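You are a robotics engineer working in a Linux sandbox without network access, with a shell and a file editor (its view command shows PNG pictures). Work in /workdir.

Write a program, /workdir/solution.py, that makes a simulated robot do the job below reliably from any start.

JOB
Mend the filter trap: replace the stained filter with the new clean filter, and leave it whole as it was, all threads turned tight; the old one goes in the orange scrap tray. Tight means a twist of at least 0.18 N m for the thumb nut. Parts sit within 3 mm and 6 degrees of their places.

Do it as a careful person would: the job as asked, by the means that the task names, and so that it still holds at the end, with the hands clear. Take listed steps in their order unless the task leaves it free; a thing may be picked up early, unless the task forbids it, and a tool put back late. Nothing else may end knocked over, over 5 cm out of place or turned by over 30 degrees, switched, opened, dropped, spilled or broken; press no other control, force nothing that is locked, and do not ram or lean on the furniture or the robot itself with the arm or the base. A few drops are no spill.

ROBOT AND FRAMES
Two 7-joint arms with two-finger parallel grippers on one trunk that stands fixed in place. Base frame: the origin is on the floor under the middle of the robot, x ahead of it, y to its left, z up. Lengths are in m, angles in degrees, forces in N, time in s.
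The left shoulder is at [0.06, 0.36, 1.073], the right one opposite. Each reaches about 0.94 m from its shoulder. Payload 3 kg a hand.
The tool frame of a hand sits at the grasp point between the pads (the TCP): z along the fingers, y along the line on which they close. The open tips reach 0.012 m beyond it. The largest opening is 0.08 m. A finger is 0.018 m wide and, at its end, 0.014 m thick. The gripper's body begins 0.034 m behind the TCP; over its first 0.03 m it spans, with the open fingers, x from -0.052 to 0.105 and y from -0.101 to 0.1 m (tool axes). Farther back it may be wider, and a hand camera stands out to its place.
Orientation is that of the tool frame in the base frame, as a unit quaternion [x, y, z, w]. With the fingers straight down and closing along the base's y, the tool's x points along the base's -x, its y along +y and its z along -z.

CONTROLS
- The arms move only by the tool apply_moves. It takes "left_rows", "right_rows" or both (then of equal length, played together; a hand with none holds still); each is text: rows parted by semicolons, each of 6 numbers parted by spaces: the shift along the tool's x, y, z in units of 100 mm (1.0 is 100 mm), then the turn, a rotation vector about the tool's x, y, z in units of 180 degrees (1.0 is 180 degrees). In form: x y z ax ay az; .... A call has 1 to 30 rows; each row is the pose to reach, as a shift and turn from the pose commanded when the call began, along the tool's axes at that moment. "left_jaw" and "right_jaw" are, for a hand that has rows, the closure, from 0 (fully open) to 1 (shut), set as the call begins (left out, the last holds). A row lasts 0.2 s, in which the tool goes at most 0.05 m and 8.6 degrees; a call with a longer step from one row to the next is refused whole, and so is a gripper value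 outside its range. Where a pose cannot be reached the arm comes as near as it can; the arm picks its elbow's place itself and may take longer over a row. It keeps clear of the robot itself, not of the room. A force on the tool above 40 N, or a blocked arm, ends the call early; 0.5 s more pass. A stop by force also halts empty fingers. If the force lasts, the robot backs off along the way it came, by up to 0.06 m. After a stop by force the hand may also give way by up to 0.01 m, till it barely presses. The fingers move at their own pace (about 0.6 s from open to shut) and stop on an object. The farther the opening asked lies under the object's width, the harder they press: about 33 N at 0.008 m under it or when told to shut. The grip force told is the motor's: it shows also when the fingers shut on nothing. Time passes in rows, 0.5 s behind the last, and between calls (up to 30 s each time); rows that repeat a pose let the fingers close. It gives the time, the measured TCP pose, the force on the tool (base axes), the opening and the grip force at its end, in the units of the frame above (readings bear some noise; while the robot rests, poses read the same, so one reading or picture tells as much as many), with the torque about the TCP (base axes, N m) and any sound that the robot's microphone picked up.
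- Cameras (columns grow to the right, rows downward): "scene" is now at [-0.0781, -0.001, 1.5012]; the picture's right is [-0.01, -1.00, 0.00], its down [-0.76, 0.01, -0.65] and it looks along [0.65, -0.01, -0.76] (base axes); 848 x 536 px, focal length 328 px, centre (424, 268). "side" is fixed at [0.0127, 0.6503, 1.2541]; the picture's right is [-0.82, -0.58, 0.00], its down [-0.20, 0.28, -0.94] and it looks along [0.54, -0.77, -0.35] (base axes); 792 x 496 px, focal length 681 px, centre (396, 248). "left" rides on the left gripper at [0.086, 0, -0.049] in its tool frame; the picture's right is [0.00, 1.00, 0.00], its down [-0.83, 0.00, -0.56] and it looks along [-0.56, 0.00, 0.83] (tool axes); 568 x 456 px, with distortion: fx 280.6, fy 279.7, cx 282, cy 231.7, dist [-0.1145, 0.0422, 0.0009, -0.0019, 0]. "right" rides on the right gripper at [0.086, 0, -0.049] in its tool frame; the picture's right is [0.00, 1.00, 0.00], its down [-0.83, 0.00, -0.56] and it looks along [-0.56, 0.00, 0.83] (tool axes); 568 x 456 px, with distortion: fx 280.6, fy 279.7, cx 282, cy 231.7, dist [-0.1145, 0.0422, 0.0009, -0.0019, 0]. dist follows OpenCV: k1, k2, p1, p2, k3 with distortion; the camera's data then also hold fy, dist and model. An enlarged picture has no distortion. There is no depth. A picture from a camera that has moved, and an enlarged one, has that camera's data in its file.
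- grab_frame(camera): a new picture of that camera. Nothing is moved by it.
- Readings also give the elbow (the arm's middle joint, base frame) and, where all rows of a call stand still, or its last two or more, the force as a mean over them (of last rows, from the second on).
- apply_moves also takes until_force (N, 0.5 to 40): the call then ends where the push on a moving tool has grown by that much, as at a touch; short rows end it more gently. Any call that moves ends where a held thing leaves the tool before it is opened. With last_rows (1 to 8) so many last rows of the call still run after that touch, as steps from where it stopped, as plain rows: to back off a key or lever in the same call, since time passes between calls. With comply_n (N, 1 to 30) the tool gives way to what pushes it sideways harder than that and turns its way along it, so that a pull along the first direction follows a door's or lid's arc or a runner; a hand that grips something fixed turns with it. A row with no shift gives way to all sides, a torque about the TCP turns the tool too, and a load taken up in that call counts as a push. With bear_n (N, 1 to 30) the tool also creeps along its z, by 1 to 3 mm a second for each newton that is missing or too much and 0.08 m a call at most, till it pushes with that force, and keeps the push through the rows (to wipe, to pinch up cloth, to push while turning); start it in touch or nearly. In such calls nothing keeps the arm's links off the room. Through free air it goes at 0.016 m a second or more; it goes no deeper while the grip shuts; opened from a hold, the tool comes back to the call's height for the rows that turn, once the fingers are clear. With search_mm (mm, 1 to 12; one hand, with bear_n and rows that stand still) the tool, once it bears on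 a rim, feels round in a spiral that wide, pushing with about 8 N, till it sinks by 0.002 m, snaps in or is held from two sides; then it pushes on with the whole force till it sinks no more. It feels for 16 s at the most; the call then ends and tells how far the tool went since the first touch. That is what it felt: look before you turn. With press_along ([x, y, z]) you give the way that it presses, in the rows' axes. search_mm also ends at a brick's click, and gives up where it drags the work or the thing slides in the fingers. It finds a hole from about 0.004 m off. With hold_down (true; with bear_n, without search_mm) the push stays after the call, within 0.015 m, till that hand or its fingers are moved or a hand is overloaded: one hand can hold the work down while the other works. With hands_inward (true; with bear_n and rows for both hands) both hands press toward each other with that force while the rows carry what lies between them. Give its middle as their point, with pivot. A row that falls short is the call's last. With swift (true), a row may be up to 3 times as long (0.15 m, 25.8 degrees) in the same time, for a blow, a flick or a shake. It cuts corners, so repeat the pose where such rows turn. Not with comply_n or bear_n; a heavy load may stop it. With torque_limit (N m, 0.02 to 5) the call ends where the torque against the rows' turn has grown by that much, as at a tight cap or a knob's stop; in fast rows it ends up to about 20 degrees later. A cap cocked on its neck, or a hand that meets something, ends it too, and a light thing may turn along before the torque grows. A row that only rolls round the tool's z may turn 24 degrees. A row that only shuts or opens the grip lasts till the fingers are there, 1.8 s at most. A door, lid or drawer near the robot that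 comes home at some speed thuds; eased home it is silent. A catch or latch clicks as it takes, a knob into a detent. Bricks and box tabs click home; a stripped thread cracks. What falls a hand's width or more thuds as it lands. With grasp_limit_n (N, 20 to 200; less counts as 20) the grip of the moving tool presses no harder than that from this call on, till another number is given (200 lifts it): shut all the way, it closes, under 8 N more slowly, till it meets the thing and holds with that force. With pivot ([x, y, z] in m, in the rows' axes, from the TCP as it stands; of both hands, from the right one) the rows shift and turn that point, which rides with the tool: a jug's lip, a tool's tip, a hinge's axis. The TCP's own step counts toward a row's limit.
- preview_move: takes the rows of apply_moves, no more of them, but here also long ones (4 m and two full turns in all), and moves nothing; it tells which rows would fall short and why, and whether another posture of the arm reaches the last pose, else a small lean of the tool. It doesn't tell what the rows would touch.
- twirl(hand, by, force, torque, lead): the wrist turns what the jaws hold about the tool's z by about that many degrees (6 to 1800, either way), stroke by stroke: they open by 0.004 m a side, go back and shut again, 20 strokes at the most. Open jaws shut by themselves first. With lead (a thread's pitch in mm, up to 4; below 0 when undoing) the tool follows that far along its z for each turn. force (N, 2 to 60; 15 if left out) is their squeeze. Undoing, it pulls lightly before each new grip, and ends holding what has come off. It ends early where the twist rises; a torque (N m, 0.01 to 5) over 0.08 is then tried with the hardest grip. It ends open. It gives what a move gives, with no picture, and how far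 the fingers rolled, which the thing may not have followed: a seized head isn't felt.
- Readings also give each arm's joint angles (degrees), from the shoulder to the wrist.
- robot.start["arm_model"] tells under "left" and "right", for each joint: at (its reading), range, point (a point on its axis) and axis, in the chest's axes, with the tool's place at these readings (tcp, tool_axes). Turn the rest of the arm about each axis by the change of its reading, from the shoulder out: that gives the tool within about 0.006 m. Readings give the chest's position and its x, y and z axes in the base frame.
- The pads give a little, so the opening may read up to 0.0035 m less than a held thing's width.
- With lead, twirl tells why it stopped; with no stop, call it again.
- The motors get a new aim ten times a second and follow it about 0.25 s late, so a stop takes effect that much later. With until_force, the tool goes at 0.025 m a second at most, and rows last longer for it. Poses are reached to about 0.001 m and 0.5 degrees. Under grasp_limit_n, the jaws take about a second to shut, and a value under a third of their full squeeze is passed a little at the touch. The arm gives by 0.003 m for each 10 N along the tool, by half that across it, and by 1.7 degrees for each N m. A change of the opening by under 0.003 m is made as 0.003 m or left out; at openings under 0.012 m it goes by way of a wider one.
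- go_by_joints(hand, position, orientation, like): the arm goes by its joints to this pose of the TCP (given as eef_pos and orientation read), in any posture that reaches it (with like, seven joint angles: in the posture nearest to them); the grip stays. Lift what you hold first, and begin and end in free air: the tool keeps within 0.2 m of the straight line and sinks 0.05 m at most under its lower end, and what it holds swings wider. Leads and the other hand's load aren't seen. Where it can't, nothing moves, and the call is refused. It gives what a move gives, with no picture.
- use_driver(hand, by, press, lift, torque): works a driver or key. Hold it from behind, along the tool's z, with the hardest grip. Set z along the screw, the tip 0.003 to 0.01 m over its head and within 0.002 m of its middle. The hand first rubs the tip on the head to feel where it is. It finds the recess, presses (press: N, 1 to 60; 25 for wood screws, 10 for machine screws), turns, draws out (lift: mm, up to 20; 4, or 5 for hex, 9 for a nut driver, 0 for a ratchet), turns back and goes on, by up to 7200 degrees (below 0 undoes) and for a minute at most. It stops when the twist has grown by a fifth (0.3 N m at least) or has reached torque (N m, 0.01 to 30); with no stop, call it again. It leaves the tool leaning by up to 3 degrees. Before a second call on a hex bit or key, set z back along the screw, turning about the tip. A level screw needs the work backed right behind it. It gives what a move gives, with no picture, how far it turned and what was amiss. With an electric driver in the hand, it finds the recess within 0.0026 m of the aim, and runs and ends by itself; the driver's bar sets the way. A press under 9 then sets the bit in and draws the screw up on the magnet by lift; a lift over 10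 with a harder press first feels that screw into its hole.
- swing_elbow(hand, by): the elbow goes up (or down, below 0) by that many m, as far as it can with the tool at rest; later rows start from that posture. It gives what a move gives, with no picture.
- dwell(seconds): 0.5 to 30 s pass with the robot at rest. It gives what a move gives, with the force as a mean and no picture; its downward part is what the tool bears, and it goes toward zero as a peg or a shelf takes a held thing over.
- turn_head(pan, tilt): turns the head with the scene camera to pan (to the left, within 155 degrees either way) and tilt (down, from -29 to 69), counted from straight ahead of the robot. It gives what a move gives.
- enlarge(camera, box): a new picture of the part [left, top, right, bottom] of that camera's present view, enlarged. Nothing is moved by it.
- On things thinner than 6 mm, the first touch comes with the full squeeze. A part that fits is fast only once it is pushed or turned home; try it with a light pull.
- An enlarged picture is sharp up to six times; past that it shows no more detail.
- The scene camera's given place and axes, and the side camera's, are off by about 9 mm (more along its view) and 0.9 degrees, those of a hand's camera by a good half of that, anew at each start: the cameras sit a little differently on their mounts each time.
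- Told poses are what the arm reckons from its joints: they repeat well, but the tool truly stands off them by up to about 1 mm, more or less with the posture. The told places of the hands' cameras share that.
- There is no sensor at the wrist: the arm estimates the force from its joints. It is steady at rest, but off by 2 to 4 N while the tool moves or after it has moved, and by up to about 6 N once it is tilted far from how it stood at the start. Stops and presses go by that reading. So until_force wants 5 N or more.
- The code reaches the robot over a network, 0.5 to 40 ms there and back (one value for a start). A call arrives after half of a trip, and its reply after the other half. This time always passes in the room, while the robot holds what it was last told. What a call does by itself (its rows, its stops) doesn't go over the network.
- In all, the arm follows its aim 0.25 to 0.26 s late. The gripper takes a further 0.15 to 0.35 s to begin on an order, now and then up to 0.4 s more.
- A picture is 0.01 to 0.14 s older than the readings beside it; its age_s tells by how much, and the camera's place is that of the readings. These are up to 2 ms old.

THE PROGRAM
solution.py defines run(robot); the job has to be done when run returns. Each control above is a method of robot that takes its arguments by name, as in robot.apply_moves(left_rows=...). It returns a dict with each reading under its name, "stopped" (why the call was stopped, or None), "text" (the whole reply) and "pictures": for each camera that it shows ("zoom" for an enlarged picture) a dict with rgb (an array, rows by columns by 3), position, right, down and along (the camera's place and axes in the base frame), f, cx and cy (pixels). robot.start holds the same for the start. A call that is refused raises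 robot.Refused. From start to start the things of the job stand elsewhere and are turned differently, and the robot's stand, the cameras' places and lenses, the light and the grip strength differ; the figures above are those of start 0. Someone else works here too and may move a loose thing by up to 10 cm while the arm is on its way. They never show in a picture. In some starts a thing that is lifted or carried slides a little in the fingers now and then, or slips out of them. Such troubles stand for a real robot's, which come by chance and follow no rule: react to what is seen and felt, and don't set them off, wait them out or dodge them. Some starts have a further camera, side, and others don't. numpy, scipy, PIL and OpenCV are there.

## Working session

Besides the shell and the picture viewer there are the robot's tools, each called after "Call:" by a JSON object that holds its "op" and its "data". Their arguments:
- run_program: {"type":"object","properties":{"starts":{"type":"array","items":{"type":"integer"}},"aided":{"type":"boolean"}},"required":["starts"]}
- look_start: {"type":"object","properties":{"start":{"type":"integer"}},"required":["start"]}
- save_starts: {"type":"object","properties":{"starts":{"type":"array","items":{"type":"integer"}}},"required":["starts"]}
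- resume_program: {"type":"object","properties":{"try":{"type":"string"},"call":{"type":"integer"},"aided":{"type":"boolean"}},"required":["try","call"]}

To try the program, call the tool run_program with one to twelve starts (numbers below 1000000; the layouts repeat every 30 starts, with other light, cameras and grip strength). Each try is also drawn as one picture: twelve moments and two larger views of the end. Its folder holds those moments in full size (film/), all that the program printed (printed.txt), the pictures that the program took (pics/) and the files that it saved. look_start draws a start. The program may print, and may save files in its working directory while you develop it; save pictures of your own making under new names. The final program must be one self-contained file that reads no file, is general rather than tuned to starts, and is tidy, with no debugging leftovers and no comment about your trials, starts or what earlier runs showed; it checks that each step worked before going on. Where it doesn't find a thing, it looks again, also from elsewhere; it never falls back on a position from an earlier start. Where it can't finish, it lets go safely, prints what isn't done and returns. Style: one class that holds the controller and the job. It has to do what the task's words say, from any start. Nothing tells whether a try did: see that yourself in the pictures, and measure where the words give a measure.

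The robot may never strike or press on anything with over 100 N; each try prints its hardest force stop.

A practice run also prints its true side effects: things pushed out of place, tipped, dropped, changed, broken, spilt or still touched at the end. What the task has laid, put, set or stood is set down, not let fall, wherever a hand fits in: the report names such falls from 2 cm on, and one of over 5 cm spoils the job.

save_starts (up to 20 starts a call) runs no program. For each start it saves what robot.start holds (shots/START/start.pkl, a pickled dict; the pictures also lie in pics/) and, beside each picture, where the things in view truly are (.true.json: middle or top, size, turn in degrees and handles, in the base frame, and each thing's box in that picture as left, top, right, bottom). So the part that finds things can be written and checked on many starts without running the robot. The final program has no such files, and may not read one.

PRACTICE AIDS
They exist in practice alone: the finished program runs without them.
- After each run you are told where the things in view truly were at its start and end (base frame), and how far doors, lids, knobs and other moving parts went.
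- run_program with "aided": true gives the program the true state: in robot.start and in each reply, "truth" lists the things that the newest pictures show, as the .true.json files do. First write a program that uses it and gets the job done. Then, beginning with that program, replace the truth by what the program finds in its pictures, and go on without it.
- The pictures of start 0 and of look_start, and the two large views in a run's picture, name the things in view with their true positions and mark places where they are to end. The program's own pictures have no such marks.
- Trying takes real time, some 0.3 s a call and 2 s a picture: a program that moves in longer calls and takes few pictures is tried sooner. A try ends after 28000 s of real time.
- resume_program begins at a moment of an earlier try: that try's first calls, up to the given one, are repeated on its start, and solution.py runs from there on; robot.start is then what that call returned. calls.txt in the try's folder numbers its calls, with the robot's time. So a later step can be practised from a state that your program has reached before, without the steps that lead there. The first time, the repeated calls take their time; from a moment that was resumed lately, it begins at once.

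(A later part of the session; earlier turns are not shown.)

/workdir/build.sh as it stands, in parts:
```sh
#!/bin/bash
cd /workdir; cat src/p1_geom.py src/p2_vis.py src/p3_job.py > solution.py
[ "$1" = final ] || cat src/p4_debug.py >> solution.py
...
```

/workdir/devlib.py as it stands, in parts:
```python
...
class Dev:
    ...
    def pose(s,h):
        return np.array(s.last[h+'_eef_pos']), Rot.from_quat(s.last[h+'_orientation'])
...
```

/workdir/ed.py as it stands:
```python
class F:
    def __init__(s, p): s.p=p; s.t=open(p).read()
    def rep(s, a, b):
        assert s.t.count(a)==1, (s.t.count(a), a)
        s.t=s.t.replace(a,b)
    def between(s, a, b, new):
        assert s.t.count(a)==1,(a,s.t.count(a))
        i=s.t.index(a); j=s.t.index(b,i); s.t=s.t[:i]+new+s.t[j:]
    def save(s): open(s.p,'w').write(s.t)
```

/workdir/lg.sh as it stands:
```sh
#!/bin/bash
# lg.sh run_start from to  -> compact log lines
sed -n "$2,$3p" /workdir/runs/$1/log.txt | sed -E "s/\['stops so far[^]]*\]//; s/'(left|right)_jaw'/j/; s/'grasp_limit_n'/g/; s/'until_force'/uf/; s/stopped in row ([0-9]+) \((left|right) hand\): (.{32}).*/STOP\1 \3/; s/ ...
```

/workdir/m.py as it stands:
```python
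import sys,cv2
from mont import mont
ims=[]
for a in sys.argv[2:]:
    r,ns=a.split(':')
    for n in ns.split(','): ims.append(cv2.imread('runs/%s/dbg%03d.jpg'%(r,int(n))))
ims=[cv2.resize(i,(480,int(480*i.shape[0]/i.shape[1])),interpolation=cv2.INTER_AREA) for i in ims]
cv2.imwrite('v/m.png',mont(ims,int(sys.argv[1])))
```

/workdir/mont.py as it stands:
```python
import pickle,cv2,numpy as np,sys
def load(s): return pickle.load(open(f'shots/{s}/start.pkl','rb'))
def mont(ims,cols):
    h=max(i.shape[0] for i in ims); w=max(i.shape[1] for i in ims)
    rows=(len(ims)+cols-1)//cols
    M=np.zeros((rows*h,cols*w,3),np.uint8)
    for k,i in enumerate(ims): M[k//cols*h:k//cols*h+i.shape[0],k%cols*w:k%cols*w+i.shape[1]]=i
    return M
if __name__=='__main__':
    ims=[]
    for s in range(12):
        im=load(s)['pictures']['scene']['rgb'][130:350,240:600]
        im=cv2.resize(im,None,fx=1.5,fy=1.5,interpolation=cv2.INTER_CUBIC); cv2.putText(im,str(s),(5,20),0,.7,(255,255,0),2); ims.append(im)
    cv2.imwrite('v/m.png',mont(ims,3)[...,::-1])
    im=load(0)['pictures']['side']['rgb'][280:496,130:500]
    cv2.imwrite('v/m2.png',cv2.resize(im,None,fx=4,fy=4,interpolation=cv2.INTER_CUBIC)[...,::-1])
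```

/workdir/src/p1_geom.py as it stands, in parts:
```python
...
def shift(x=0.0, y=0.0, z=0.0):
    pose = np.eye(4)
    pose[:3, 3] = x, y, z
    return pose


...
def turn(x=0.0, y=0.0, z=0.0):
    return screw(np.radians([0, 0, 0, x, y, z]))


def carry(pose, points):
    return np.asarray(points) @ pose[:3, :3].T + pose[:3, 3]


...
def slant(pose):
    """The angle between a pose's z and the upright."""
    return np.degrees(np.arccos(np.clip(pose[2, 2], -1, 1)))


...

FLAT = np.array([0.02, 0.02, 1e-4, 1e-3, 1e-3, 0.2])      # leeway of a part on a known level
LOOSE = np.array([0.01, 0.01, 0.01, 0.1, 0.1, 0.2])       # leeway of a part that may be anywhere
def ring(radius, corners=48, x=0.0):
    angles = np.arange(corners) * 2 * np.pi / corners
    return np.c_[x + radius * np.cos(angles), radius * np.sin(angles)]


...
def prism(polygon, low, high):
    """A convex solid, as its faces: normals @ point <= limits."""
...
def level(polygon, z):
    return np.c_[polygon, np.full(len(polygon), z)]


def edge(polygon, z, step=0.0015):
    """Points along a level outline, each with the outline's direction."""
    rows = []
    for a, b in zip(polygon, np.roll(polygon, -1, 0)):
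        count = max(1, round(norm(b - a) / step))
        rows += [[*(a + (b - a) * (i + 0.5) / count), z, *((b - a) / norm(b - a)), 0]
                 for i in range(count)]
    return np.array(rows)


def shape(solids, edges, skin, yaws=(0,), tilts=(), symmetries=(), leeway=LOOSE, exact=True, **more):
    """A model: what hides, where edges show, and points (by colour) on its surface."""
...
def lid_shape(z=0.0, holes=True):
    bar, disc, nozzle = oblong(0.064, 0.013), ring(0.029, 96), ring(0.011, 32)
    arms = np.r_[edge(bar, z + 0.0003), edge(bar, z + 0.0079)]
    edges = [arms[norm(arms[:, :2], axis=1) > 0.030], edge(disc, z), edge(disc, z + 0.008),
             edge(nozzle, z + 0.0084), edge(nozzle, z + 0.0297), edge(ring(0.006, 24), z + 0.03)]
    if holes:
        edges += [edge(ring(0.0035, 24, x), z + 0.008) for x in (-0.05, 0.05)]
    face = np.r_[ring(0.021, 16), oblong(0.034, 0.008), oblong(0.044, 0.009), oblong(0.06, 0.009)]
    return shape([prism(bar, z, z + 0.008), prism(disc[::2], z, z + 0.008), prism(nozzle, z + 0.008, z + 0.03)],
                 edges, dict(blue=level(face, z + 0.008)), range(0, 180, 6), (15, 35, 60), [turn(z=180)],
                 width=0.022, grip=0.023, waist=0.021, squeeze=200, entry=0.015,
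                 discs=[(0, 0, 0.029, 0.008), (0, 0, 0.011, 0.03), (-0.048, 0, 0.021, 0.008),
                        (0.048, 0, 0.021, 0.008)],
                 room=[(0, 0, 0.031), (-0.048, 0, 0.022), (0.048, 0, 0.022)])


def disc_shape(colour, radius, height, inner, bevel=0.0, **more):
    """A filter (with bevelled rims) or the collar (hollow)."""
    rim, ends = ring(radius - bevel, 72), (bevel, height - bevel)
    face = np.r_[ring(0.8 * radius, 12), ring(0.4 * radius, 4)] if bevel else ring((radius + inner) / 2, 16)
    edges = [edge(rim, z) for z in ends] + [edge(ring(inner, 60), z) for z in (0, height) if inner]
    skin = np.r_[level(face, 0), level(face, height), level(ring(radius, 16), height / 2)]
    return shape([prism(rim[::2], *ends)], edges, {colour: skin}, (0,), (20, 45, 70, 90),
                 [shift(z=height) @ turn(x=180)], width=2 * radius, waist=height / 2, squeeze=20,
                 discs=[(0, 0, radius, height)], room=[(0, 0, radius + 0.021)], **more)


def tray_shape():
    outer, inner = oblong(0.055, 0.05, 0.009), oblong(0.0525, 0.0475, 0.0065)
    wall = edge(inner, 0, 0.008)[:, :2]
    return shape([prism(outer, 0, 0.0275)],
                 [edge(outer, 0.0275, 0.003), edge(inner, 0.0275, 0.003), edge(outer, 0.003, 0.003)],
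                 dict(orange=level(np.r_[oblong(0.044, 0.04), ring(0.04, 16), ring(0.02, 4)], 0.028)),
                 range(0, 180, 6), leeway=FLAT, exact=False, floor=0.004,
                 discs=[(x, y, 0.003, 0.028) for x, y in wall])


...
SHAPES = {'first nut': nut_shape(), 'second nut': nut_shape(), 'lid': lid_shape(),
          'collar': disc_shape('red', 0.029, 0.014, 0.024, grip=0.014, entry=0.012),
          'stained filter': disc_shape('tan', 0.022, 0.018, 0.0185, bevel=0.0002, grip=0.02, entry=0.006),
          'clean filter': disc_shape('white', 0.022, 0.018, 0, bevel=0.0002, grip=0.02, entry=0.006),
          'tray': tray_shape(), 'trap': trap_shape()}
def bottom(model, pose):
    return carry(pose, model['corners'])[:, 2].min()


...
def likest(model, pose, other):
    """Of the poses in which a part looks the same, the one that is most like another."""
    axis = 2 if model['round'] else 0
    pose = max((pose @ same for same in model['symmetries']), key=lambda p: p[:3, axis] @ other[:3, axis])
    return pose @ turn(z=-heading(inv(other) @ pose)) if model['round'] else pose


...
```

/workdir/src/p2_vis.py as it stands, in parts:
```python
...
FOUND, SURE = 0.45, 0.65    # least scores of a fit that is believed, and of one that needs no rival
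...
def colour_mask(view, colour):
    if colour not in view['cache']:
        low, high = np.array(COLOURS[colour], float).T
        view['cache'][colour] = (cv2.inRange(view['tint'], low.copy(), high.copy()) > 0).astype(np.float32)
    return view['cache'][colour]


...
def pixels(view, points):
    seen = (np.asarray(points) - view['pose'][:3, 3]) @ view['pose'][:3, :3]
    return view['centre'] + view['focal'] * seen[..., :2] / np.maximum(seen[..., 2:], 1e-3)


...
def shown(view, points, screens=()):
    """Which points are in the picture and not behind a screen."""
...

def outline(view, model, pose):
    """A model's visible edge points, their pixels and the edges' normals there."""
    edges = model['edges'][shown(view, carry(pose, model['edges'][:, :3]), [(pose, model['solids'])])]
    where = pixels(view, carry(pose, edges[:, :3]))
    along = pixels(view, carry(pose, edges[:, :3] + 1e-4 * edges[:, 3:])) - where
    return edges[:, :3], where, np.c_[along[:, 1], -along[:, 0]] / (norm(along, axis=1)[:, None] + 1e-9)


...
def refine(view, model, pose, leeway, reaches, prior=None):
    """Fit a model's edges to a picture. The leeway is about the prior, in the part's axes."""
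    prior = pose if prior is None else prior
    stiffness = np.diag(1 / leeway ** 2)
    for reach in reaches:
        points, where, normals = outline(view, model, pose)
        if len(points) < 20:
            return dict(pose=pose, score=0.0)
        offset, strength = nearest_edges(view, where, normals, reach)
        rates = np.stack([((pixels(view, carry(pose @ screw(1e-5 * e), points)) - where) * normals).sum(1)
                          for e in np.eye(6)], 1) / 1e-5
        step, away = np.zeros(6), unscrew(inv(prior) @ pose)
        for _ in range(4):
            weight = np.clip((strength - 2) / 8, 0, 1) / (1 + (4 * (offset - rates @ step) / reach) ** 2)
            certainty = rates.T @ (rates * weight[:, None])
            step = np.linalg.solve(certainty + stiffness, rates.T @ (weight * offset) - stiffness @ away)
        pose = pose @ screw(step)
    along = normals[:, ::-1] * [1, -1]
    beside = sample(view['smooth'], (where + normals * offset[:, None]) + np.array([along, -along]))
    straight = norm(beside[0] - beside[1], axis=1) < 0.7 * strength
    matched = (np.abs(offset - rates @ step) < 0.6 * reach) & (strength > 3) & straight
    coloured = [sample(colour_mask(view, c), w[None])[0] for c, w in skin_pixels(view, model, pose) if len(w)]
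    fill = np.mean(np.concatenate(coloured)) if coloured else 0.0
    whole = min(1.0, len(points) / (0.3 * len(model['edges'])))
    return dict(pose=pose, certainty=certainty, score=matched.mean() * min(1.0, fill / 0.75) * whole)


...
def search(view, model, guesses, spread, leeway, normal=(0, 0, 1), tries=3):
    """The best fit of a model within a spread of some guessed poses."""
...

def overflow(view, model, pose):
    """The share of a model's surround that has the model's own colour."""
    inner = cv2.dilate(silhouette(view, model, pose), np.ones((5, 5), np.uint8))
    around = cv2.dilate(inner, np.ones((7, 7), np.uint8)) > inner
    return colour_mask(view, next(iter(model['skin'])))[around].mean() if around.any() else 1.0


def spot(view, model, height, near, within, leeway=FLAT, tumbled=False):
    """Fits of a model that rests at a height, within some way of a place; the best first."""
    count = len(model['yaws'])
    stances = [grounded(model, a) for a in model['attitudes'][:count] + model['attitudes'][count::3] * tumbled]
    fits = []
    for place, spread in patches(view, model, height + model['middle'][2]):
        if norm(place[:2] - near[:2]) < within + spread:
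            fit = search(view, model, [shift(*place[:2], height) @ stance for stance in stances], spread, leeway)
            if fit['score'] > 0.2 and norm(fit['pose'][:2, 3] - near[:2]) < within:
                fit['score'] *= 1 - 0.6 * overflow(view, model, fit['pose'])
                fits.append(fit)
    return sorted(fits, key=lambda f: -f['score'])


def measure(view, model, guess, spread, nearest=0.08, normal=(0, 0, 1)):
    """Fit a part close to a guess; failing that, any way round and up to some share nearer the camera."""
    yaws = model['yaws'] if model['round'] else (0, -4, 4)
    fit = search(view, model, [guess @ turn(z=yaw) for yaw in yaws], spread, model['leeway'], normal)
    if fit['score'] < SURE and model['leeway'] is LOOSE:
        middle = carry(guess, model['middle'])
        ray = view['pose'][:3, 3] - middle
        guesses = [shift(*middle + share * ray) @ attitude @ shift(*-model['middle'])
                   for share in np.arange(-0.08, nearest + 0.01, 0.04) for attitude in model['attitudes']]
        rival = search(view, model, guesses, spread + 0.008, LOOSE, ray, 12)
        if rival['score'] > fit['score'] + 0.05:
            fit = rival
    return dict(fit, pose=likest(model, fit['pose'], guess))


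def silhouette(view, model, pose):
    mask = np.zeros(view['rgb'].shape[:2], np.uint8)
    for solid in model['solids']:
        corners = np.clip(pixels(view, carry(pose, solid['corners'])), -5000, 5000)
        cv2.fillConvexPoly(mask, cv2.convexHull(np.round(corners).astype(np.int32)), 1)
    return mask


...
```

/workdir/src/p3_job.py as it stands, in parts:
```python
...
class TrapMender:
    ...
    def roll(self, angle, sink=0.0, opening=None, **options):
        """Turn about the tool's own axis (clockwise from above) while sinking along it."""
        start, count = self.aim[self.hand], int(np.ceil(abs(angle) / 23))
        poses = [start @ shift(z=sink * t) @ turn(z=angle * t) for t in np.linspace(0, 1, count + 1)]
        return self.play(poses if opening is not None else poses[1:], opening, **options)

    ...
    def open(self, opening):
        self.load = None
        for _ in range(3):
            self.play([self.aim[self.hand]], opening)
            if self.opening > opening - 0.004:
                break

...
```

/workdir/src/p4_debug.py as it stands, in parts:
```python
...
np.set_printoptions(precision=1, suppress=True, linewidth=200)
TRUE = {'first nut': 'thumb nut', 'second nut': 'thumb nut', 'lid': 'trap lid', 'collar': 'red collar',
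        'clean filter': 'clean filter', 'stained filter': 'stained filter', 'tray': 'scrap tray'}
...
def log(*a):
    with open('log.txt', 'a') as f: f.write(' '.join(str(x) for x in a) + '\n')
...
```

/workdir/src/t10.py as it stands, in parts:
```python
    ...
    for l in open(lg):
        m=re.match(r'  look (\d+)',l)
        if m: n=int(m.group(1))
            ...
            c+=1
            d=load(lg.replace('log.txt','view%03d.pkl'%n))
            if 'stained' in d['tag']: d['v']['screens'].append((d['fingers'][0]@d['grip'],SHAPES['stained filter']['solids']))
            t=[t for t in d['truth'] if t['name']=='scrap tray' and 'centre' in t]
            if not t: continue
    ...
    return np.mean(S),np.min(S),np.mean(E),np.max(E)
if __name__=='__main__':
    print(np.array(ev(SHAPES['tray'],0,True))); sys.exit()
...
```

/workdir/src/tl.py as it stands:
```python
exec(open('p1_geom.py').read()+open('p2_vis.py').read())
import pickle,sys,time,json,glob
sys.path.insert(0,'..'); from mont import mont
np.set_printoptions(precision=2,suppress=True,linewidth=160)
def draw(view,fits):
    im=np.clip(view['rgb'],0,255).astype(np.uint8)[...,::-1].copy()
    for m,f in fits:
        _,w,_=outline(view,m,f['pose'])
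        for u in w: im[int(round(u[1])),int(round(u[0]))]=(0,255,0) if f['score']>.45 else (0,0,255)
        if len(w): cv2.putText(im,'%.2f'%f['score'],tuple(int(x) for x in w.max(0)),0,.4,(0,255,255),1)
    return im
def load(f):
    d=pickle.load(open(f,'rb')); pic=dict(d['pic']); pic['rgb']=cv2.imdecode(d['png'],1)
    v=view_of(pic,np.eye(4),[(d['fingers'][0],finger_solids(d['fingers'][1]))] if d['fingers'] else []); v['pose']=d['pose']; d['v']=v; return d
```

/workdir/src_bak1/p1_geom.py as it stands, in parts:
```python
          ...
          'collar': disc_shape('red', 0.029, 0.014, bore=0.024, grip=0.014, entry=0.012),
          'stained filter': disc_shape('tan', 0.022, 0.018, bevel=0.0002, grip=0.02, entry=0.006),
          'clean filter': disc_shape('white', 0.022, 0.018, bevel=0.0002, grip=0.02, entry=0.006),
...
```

View /workdir/v/m.png

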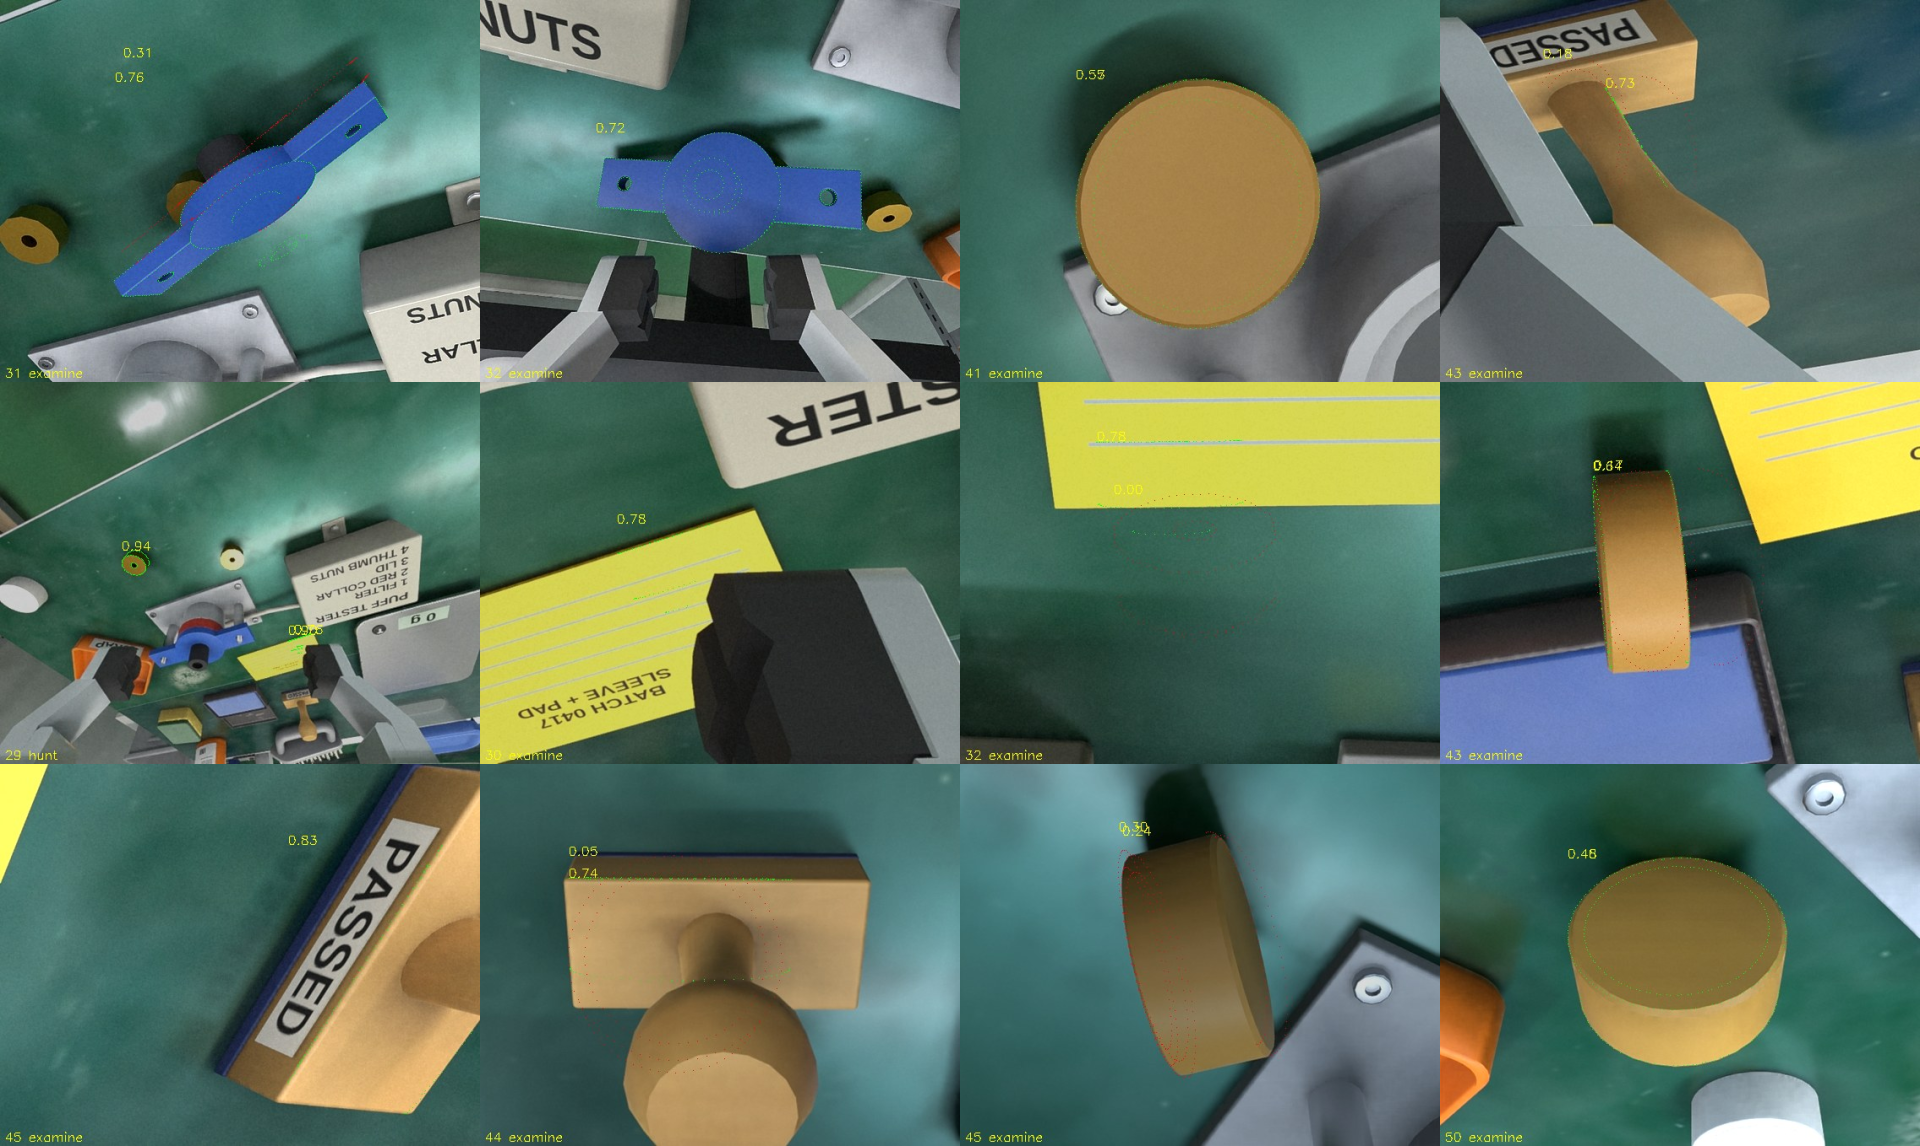

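```bash
cd /workdir && n=$(grep -n INJECT runs/017_start66/log.txt | tail -1 | cut -d: -f1); ./lg.sh 017_start66 $((n-3)) $((n+18)) 170; grep -h INJECT runs/017_*/log.txt | awk '{printf "%s; ", $0}' | sed 's/INJECT //g; s/  */ /g'; echo; grep -h SOUND runs/01[67]_*/log.txt | sort | uniq -c; grep -h "40\|overload" runs/017_start71/log.txt | grep -i "stopped" | grep -v "changed by" | cut -c1-260
```

```text
 SEE check_grip stained filter at [571.4 101.9 812.2] slant 0.3 yaw 89.9 ERR [ 0.4 -0.1 -0.8] tilt 0 yaw -89.0 score 0.78 0.5s
 GRIP stained filter True [ 0.5 0.7 -0.3] lean -0.1 side -0.2
 #231 t370.6 glide l 13 {} [538. -21.4 822. ] yaw7 F [0.4, 1.2, -1.5] Tz 0.01 op 0.0426 18.1 
INJECT stained filter at [ -33.3 -120.5 43.7]
 #232 t371.8 glide l 3 {j: 0.37} [529.4 -55.8 827.3] yaw20 F [-0.3, -0.1, -0.7] Tz -0.06 op 0.0507 0.0 
RECOVER stained filter call 232
 #233 t374.5 shut l 1 {g: 20, j: 1.0} [529.5 -55.6 827. ] yaw20 F [-0.8, 1.3, -1.3] Tz -0.05 op 0.0 11.9 
 #234 t375.8 shut l 4 {} [529.5 -55.6 827. ] yaw20 F [-0.7, 1.3, -1.3] Tz -0.05 op 0.0 12.0 
 #235 t376.9 open l 1 {j: 0.3} [529.5 -55.6 827. ] yaw20 F [-0.9, 1.3, -1.3] Tz -0.04 op 0.0557 0.2 
 #236 t378.3 glide l 4 {} [529.3 -55.5 878.6] yaw20 F [0.2, -0.1, -1.5] Tz -0.03 op 0.0557 0.1 
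HUNT stained filter
 #237 t380.8 glide l 10 {j: 0.0} [507.4 -34.9 928.6] yaw-41 F [0.3, 0.4, -1.2] Tz -0.06 op 0.0798 0.1 
 look 48 hunt 
 CANDIDATES stained filter ['at [533.7 -35.7 771.3] slant 0.4 yaw 0.0 ERR [ 0.7 -0.7 -1.7] tilt 0 yaw -36.0', 'at [449.4 74.7 788.6] slant 69.1 yaw 56.7 ERR [-83.6 109.7 
 look 49 examine 
 SEE hunt stained filter at [534.1 -35.8 771.3] slant 0.2 yaw 0.0 ERR [ 1.1 -0.8 -1.7] tilt 0 yaw -36.0 score 0.86 0.9s
 look 50 examine 
 SEE inspect tray at [527.6 -53.6 772.2] slant 0.0 yaw 80.3 ERR [ 0.6 -0.6 -1.8] tilt 0 yaw 81.0 score 0.76 0.7s
STEP fit clean filter call 240 t 380.8
 #241 t384.3 glide l 13 {} [ 390.5 430.8 1113.3] yaw0 F [0.3, 0.2, -0.5] Tz -0.07 op 0.0798 0.1 
 #242 t388.6 glide r 17 {j: 0.3} [686.9 -43.4 880.5] yaw20 F [0.9, 0.3, -0.7] Tz 0.04 op 0.056 0.2 
 #243 t390.1 glide r 5 {j: 0.3} [687.4 -43.3 828.9] yaw20 F [-0.4, -0.8, 0.7] Tz 0.01 op 0.056 0.1 
second nut at [-64.1 3.2 65.5]; second nut at [-68.5 -0.1 38.5]; second nut at [-93.6 -17.4 85.6]; second nut at [-101.2 -21.5 51.7]; lid at [-55.3 75.3 99.9]; stained filter at [-12.1 -77.8 111.3]; second nut at [-34.4 44.7 114.2]; second nut at [-75.1 69.1 102.6]; stained filter at [ 9.9 -121.5 47. ]; collar at [-25.8 56.8 111.5]; lid at [-46.8 53. 99.5]; lid at [-51.8 28.6 46.4]; clean filter at [-117.2 23.5 35.2]; clean filter at [-22.3 3.6 51.5]; collar at [-86.1 213.1 135.9]; collar at [-118.5 220.6 113.9]; second nut at [-73.4 -2.8 53.7]; lid at [-79.7 98.3 100. ]; stained filter at [ -33.3 -120.5 43.7]; stained filter at [ 14.8 -16.7 112.9]; first nut at [-46.4 -3.6 68.5]; stained filter at [ -8.7 -126.6 43. ]; collar at [-70.9 171.9 100.2]; collar at [-93.7 166.1 119.8]; second nut at [-84. 101.1 51. ]; lid at [-132. -123.7 44. ]; collar at [-119.1 300.9 30.6]; stained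 filter at [-6.9 -9.2 92.1]; second nut at [-27. 30.4 86.5]; stained filter at [-24.1 -65.6 74.8]; 
      7   SOUND heard: thud
   #257 t426.4 feel r 27 {'until_force': 9} [588.5 -50.5 795.7] yaw-53 F [0.9, 0.6, 1.4] Tz -0.08 op 0.0561 0.1 stopped in row 25 (right hand): the force on the tool passed its limit at 40 N (the readings are from after the stop); the commanded pose is now the
```

```bash
cd /workdir && nproc && cp src/p1_geom.py /tmp/p1_old.py && cp src/p2_vis.py /tmp/p2_old.py && python - <<'EOF'
from ed import F
p=F('src/p1_geom.py')
p.between("def disc_shape(","def tray_shape",'''def disc_shape(colour, radius, height, inner=(), bevel=0.0, **more):
    """A filter (with bevelled rims) or the collar (hollow). Inner rings are (radius, height)."""
    rim, ends = ring(radius - bevel, 72), (bevel, height - bevel)
    face = np.r_[ring(0.8 * radius, 12), ring(0.4 * radius, 4)] if bevel else ring((radius + inner[0][0]) / 2, 16)
    edges = [edge(rim, z) for z in ends] + [edge(ring(r, 60), z) for r, z in inner]
    skin = np.r_[level(face, 0), level(face, height), level(ring(radius, 16), height / 2)]
    tilts = (20, 45, 70, 90) + (110, 135, 160, 180) * (len(inner) == 1)
    return shape([prism(rim[::2], *ends)], edges, {colour: skin}, (0,), tilts,
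                 [shift(z=height) @ turn(x=180)], width=2 * radius, waist=height / 2, squeeze=20,
                 discs=[(0, 0, radius, height)], room=[(0, 0, radius + 0.021)], **more)


''')
p.rep("0.014, 0.024, grip","0.014, [(0.024, 0), (0.024, 0.014)], grip")
p.rep("0.018, 0.0185, bevel","0.018, [(0.0185, 0.018)], bevel")
p.rep("0.018, 0, bevel","0.018, bevel")
p.rep("range(0, 180, 6), (15, 35, 60), [turn(z=180)]","range(0, 180, 6), (15, 35, 60), [turn(z=180)]")
p.save()
p=F('src/p2_vis.py')
p.between("def outline(view, model, pose):","    where = pixels(view, carry(pose, edges[:, :3]))",'''def flanks(solid, eye):
    """Points up the sides of a solid where they turn away from the eye, each with its direction."""
    lower, upper = np.split(solid['corners'], 2)
    facing = (solid['normals'] @ eye > solid['limits'])[:-2]
    heights = np.arange(lower[0, 2] + 0.001, upper[0, 2] - 0.0005, STEP)
    return np.array([(x, y, z, 0, 0, 1) for x, y, _ in lower[facing != np.roll(facing, 1)] for z in heights])


def outline(view, model, pose):
    """A model's visible edge points, their pixels and the edges' normals there."""
    eye = carry(inv(pose), view['pose'][:3, 3])
    edges = np.vstack([model['edges'], *(flanks(solid, eye).reshape(-1, 6) for solid in model['solids'])])
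    edges = edges[shown(view, carry(pose, edges[:, :3]), [(pose, model['solids'])])]
''')
p.rep('''    whole = min(1.0, len(points) / (0.3 * len(model['edges'])))
    return dict(pose=pose, certainty=certainty, score=matched.mean() * min(1.0, fill / 0.75) * whole)''','''    cells = np.round(where * norm(pose[:3, 3] - view['pose'][:3, 3]) / (STEP * view['focal']))
    _, cell, crowd = np.unique(cells @ [1, 1e4], return_inverse=True, return_counts=True)
    share = np.sum(matched / crowd[cell]) / max(len(crowd), 0.25 * len(model['edges']))
    return dict(pose=pose, certainty=certainty, score=share * min(1.0, fill / 0.75))''')
p.between("def overflow(view, model, pose):","def spot",'''def stands_out(view, model, fit):
    """A fit, marked down by the share of its surround that has the model's own colour."""
    inner = cv2.dilate(silhouette(view, model, fit['pose']), np.ones((5, 5), np.uint8))
    around = cv2.dilate(inner, np.ones((7, 7), np.uint8)) > inner
    alike = colour_mask(view, next(iter(model['skin'])))[around].mean() if around.any() else 1.0
    return dict(fit, score=fit['score'] * (1 - 0.6 * alike))


''')
p.rep('''                fit['score'] *= 1 - 0.6 * overflow(view, model, fit['pose'])
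                fits.append(fit)''','''                fits.append(stands_out(view, model, fit))''')
p.between("    yaws = model['yaws'] if model['round'] else (0, -4, 4)\n","def silhouette",'''    def best(guesses, *terms):
        found = search(view, model, guesses, *terms)
        return stands_out(view, model, found) if 15 < slant(found['pose']) < 165 else found

    if model['round']:
        near = [guess @ same @ turn(z=yaw) for same in model['symmetries'] for yaw in model['yaws']]
    else:
        near = [guess @ turn(z=yaw) for yaw in (0, -4, 4)]
    fit = best(near, spread, model['leeway'], normal)
    if fit['score'] < SURE and model['leeway'] is LOOSE:
        middle = carry(guess, model['middle'])
        ray = view['pose'][:3, 3] - middle
        rival = best([shift(*middle + share * ray) @ attitude @ shift(*-model['middle'])
                      for share in np.arange(-0.08, nearest + 0.01, 0.04) for attitude in model['attitudes']],
                     spread + 0.008, LOOSE, ray, 12)
        if rival['score'] > fit['score'] + 0.05:
            fit = rival
    return dict(fit, pose=likest(model, fit['pose'], guess))


''')
p.save()
p=F('src/p1_geom.py')
p.rep("def edge(polygon, z, step=0.0015):","def edge(polygon, z, step=STEP):")
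p.rep("FLAT = np.array","STEP = 0.0015                                             # spacing of a model's edge points\nFLAT = np.array")
p.save()
EOF
cat > src/t11.py <<'EOF'
import os; os.environ['OMP_NUM_THREADS']=os.environ['OPENBLAS_NUM_THREADS']='1'
exec(open('tl.py').read()); cv2.setNumThreads(1)
import re, multiprocessing as mp
TRUE = {'first nut': 'thumb nut', 'second nut': 'thumb nut', 'lid': 'trap lid', 'collar': 'red collar','clean filter': 'clean filter', 'stained filter': 'stained filter', 'tray': 'scrap tray'}
cases=[]
for lg in sorted(sum([glob.glob('../runs/%s/log.txt'%a) for a in sys.argv[1:]],[])):
    for l in open(lg):
        m=re.match(r'  look (\d+)',l)
        if m: n=int(m.group(1))
        m=re.match(r'  SEE (\w+) ([a-z ]+) at \[([^]]*)\] slant (\S+) yaw (\S+)(?: ERR \[([^]]*)\] tilt (\S+))?.* score (\S+)',l)
        if m: cases.append((lg,n)+m.groups())
def one(c):
    lg,n,fn,name,at,sl,yaw,err,tilt,score=c; d=load(lg.replace('log.txt','view%03d.pkl'%n)); model=SHAPES[name]; v=d['v']
    at=np.array(at.split(),float)/1000; olderr=norm(np.array(err.split(),float)) if err else 999
    if fn=='check_grip':
        g=d['fingers'][0]@d['grip']; f=measure(v,model,g,0.004,normal=d['fingers'][0][:3,3]-v['pose'][:3,3])
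    elif fn=='inspect':
        if name=='tray' and 'stained' in d['tag']: v['screens'].append((d['fingers'][0]@d['grip'],SHAPES['stained filter']['solids']))
        f=measure(v,model,d['where'][name],0.012 if name!='tray' else 0.025)
    else: f=measure(v,model,shift(*at-model['middle'])@turn(z=float(yaw)),0.008,nearest=0.32)
    c=carry(f['pose'],model['middle']); T=[t for t in d['truth'] if t['name']==TRUE[name] and 'centre' in t]
    t=min(T,key=lambda t:norm(c-t['centre'])) if T else None
    e=norm(c-t['centre'])*1000 if t else 999
    return dict(id='%s/%d'%(lg.split('/')[2][:3]+lg.split('start')[1][:-8].rjust(4,'_'),n),fn=fn,name=name.replace('first ','').replace('second ',''),old=float(score),olderr=olderr,new=f['score'],err=e,slant=slant(f['pose']),oldslant=float(sl),tilt=t['tilt'] if t else -1,bottom=(bottom(model,f['pose'])-d['trap'][2,3])*1000)
if __name__=='__main__':
    with mp.Pool(os.cpu_count()) as P: R=P.map(one,cases,4)
    pickle.dump(R,open('/tmp/R.pkl','wb'))
    for name in sorted({r['name'] for r in R}):
        for fn in ('check_grip','inspect','hunt'):
            S=[r for r in R if r['name']==name and r['fn']==fn and r['olderr']<4]
            if S: print('%-15s %-10s n=%3d old min %.2f med %.2f err %.2f/%.1f | new min %.2f med %.2f err %.2f/%.1f'%(name,fn,len(S),min(r['old'] for r in S),np.median([r['old'] for r in S]),np.mean([r['olderr'] for r in S]),max(r['olderr'] for r in S),min(r['new'] for r in S),np.median([r['new'] for r in S]),np.mean([r['err'] for r in S]),max(r['err'] for r in S)))
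    for r in R:
        if (r['err']>4 and r['new']>0.35) or (r['err']<=4 and r['new']<0.55) or (r['olderr']<4 and r['err']>4): print(r['id'],r['fn'],r['name'],'old %.2f (%.0f) new %.2f (%.1f) slant %.0f true %d bottom %.0f'%(r['old'],r['olderr'],r['new'],r['err'],r['slant'],r['tilt'],r['bottom']))
EOF
cd src && time python t11.py '017_*'
```

```text
2
clean filter    check_grip n= 14 old min 0.66 med 0.82 err 1.25/1.9 | new min 0.63 med 0.83 err 1.18/1.7
clean filter    inspect    n= 14 old min 0.72 med 0.82 err 1.03/1.4 | new min 0.76 med 0.83 err 1.09/2.0
clean filter    hunt       n=  2 old min 0.93 med 0.96 err 0.78/1.2 | new min 0.94 med 0.97 err 0.77/1.1
collar          check_grip n= 38 old min 0.74 med 0.85 err 1.07/1.9 | new min 0.77 med 0.86 err 1.06/1.9
collar          inspect    n= 38 old min 0.82 med 0.96 err 1.23/2.1 | new min 0.82 med 0.96 err 1.20/2.0
collar          hunt       n=  6 old min 0.97 med 0.99 err 1.46/2.5 | new min 0.99 med 0.99 err 1.45/2.5
lid             check_grip n= 38 old min 0.90 med 0.94 err 1.18/1.8 | new min 0.90 med 0.94 err 1.19/1.7
lid             inspect    n= 38 old min 0.84 med 0.94 err 1.36/2.4 | new min 0.88 med 0.94 err 1.40/2.5
lid             hunt       n=  5 old min 0.81 med 0.92 err 1.81/2.5 | new min 0.83 med 0.93 err 1.76/2.4
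nut             check_grip n= 79 old min 0.58 med 0.95 err 1.01/2.0 | new min 0.57 med 0.96 err 1.01/2.0
nut             inspect    n= 82 old min 0.94 med 0.98 err 0.95/1.6 | new min 0.93 med 0.98 err 0.94/1.6
nut             hunt       n= 13 old min 0.95 med 0.97 err 0.80/1.6 | new min 0.93 med 0.97 err 0.75/1.5
stained filter  check_grip n= 19 old min 0.41 med 0.67 err 1.00/1.6 | new min 0.70 med 0.78 err 1.06/1.6
stained filter  inspect    n= 22 old min 0.45 med 0.82 err 1.25/2.1 | new min 0.72 med 0.83 err 1.43/2.4
stained filter  hunt       n= 11 old min 0.42 med 0.54 err 2.32/3.7 | new min 0.66 med 0.74 err 2.55/3.7
tray            inspect    n= 12 old min 0.52 med 0.82 err 1.19/2.0 | new min 0.54 med 0.82 err 1.16/2.0
017__36/32 check_grip nut old 0.43 (7) new 0.33 (0.8) slant 0 true 0 bottom 16
017__61/31 hunt lid old 0.76 (21) new 0.38 (20.7) slant 35 true 129 bottom 7
017__61/32 inspect lid old 0.72 (21) new 0.68 (21.4) slant 51 true 129 bottom -0
017__61/33 inspect lid old 0.73 (22) new 0.71 (21.9) slant 50 true 129 bottom -0
017__61/34 inspect lid old 0.73 (22) new 0.72 (22.0) slant 49 true 129 bottom 0
017__61/35 inspect lid old 0.61 (21) new 0.55 (20.9) slant 42 true 130 bottom 1
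017__61/36 inspect lid old 0.75 (21) new 0.71 (21.4) slant 51 true 130 bottom -1
017__61/37 inspect lid old 0.77 (21) new 0.74 (21.5) slant 51 true 130 bottom -0
017__61/38 inspect lid old 0.76 (21) new 0.73 (21.2) slant 51 true 130 bottom -1
017__62/42 hunt stained filter old 0.47 (31) new 0.48 (30.9) slant 15 true 166 bottom 30
017__63/30 hunt nut old 0.78 (166) new 0.38 (155.1) slant 142 true 0 bottom 16
017__63/31 inspect nut old 0.67 (183) new 0.37 (184.7) slant 89 true 0 bottom 20
017__63/36 inspect nut old 0.70 (186) new 0.38 (184.1) slant 115 true 0 bottom -12
017__64/41 inspect tray old 0.47 (6) new 0.45 (5.8) slant 0 true 3 bottom 0
017__64/44 inspect tray old 0.86 (5) new 0.85 (4.5) slant 0 true 3 bottom 0
017__67/41 hunt stained filter old 0.33 (999) new 0.39 (999.0) slant 2 true -1 bottom -19
017__67/43 hunt stained filter old 0.64 (8) new 0.59 (10.7) slant 90 true 91 bottom -5
017__67/45 hunt stained filter old 0.83 (999) new 0.40 (999.0) slant 44 true -1 bottom 14
017__68/24 check_grip nut old 0.56 (6) new 0.41 (5.6) slant 6 true 0 bottom 43
017__68/25 check_grip nut old 0.53 (5) new 0.43 (5.0) slant 6 true 0 bottom 45
017__68/51 hunt stained filter old 0.73 (999) new 0.44 (999.0) slant 90 true -1 bottom 22
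017__68/63 hunt stained filter old 0.26 (405) new 0.40 (405.6) slant 42 true 180 bottom -29
017__68/67 inspect tray old 0.54 (2) new 0.54 (1.4) slant 0 true 0 bottom -2
017__68/69 inspect tray old 0.52 (1) new 0.54 (1.3) slant 0 true 0 bottom -2
017__70/47 inspect stained filter old 0.81 (999) new 0.35 (999.0) slant 114 true -1 bottom 29
017__70/50 inspect stained filter old 0.80 (999) new 0.40 (999.0) slant 113 true -1 bottom 38
017__71/28 check_grip nut old 0.34 (8) new 0.29 (3.4) slant 4 true 0 bottom 18
017__71/45 hunt stained filter old 0.30 (6) new 0.40 (3.2) slant 71 true 91 bottom 1
017__71/58 hunt stained filter old 0.28 (4) new 0.37 (5.2) slant 72 true 91 bottom 2
real	1m19.383s
user	2m17.644s
sys	0m2.479s
```

```bash
cd /workdir && grep -h -A1 "SEE check_grip .* nut" runs/017_start{36,68,71}/log.txt | grep -B0 -A1 "score 0.[0-6]" | cut -c1-170; python m.py 3 017_start36:32 017_start68:24,25 017_start71:28,45 017_start64:41
```

```text
  SEE check_grip second nut at [501.  100.6 783. ] slant 0.0 yaw -0.1 ERR [-0.   0.6 -0. ] tilt 0 yaw -132.0 score 0.58 2.1s
  GRIP second nut True [0.6 0.4 0.9] lean -17.8 side 0.0
--
  SEE check_grip second nut at [506.7  96.2 783.1] slant 160.5 yaw 1.2 ERR [ 4.7 -4.8 -0.9] tilt 0 yaw -113.0 score 0.43 1.9s
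  GRIP second nut False [ 0.3 -0.2  1.1] lean -17.7 side 0.2
--
  SEE check_grip second nut at [501.3 101.8 782.6] slant 0.4 yaw -6.2 ERR [-0.7 -0.2 -0.4] tilt 0 yaw -113.0 score 0.59 2.0s
  GRIP second nut True [0.6 0.6 1.7] lean -17.9 side 0.7
--
  SEE check_grip first nut at [514.8 156.4 811. ] slant 6.3 yaw -59.8 ERR [ 3.8 -3.6 -2. ] tilt 0 yaw 78.0 score 0.56 1.7s
  GRIP first nut True [-4.2 -0.3  5.7] lean -29.1 side 0.5
--
  SEE check_grip first nut at [509.9 160.2 813. ] slant 6.3 yaw -59.8 ERR [ 3.9 -2.8 -2. ] tilt 0 yaw 78.0 score 0.53 1.7s
  GRIP first nut True [-4.1 -0.   5.9] lean -29.1 side 0.6
--
  SEE check_grip second nut at [589.3  74.7 788.7] slant 160.0 yaw 20.8 ERR [ 7.3  2.7 -0.3] tilt 0 yaw 156.0 score 0.34 2.3s
  GRIP second nut False [0.3 0.1 1.3] lean -17.7 side 0.1
```

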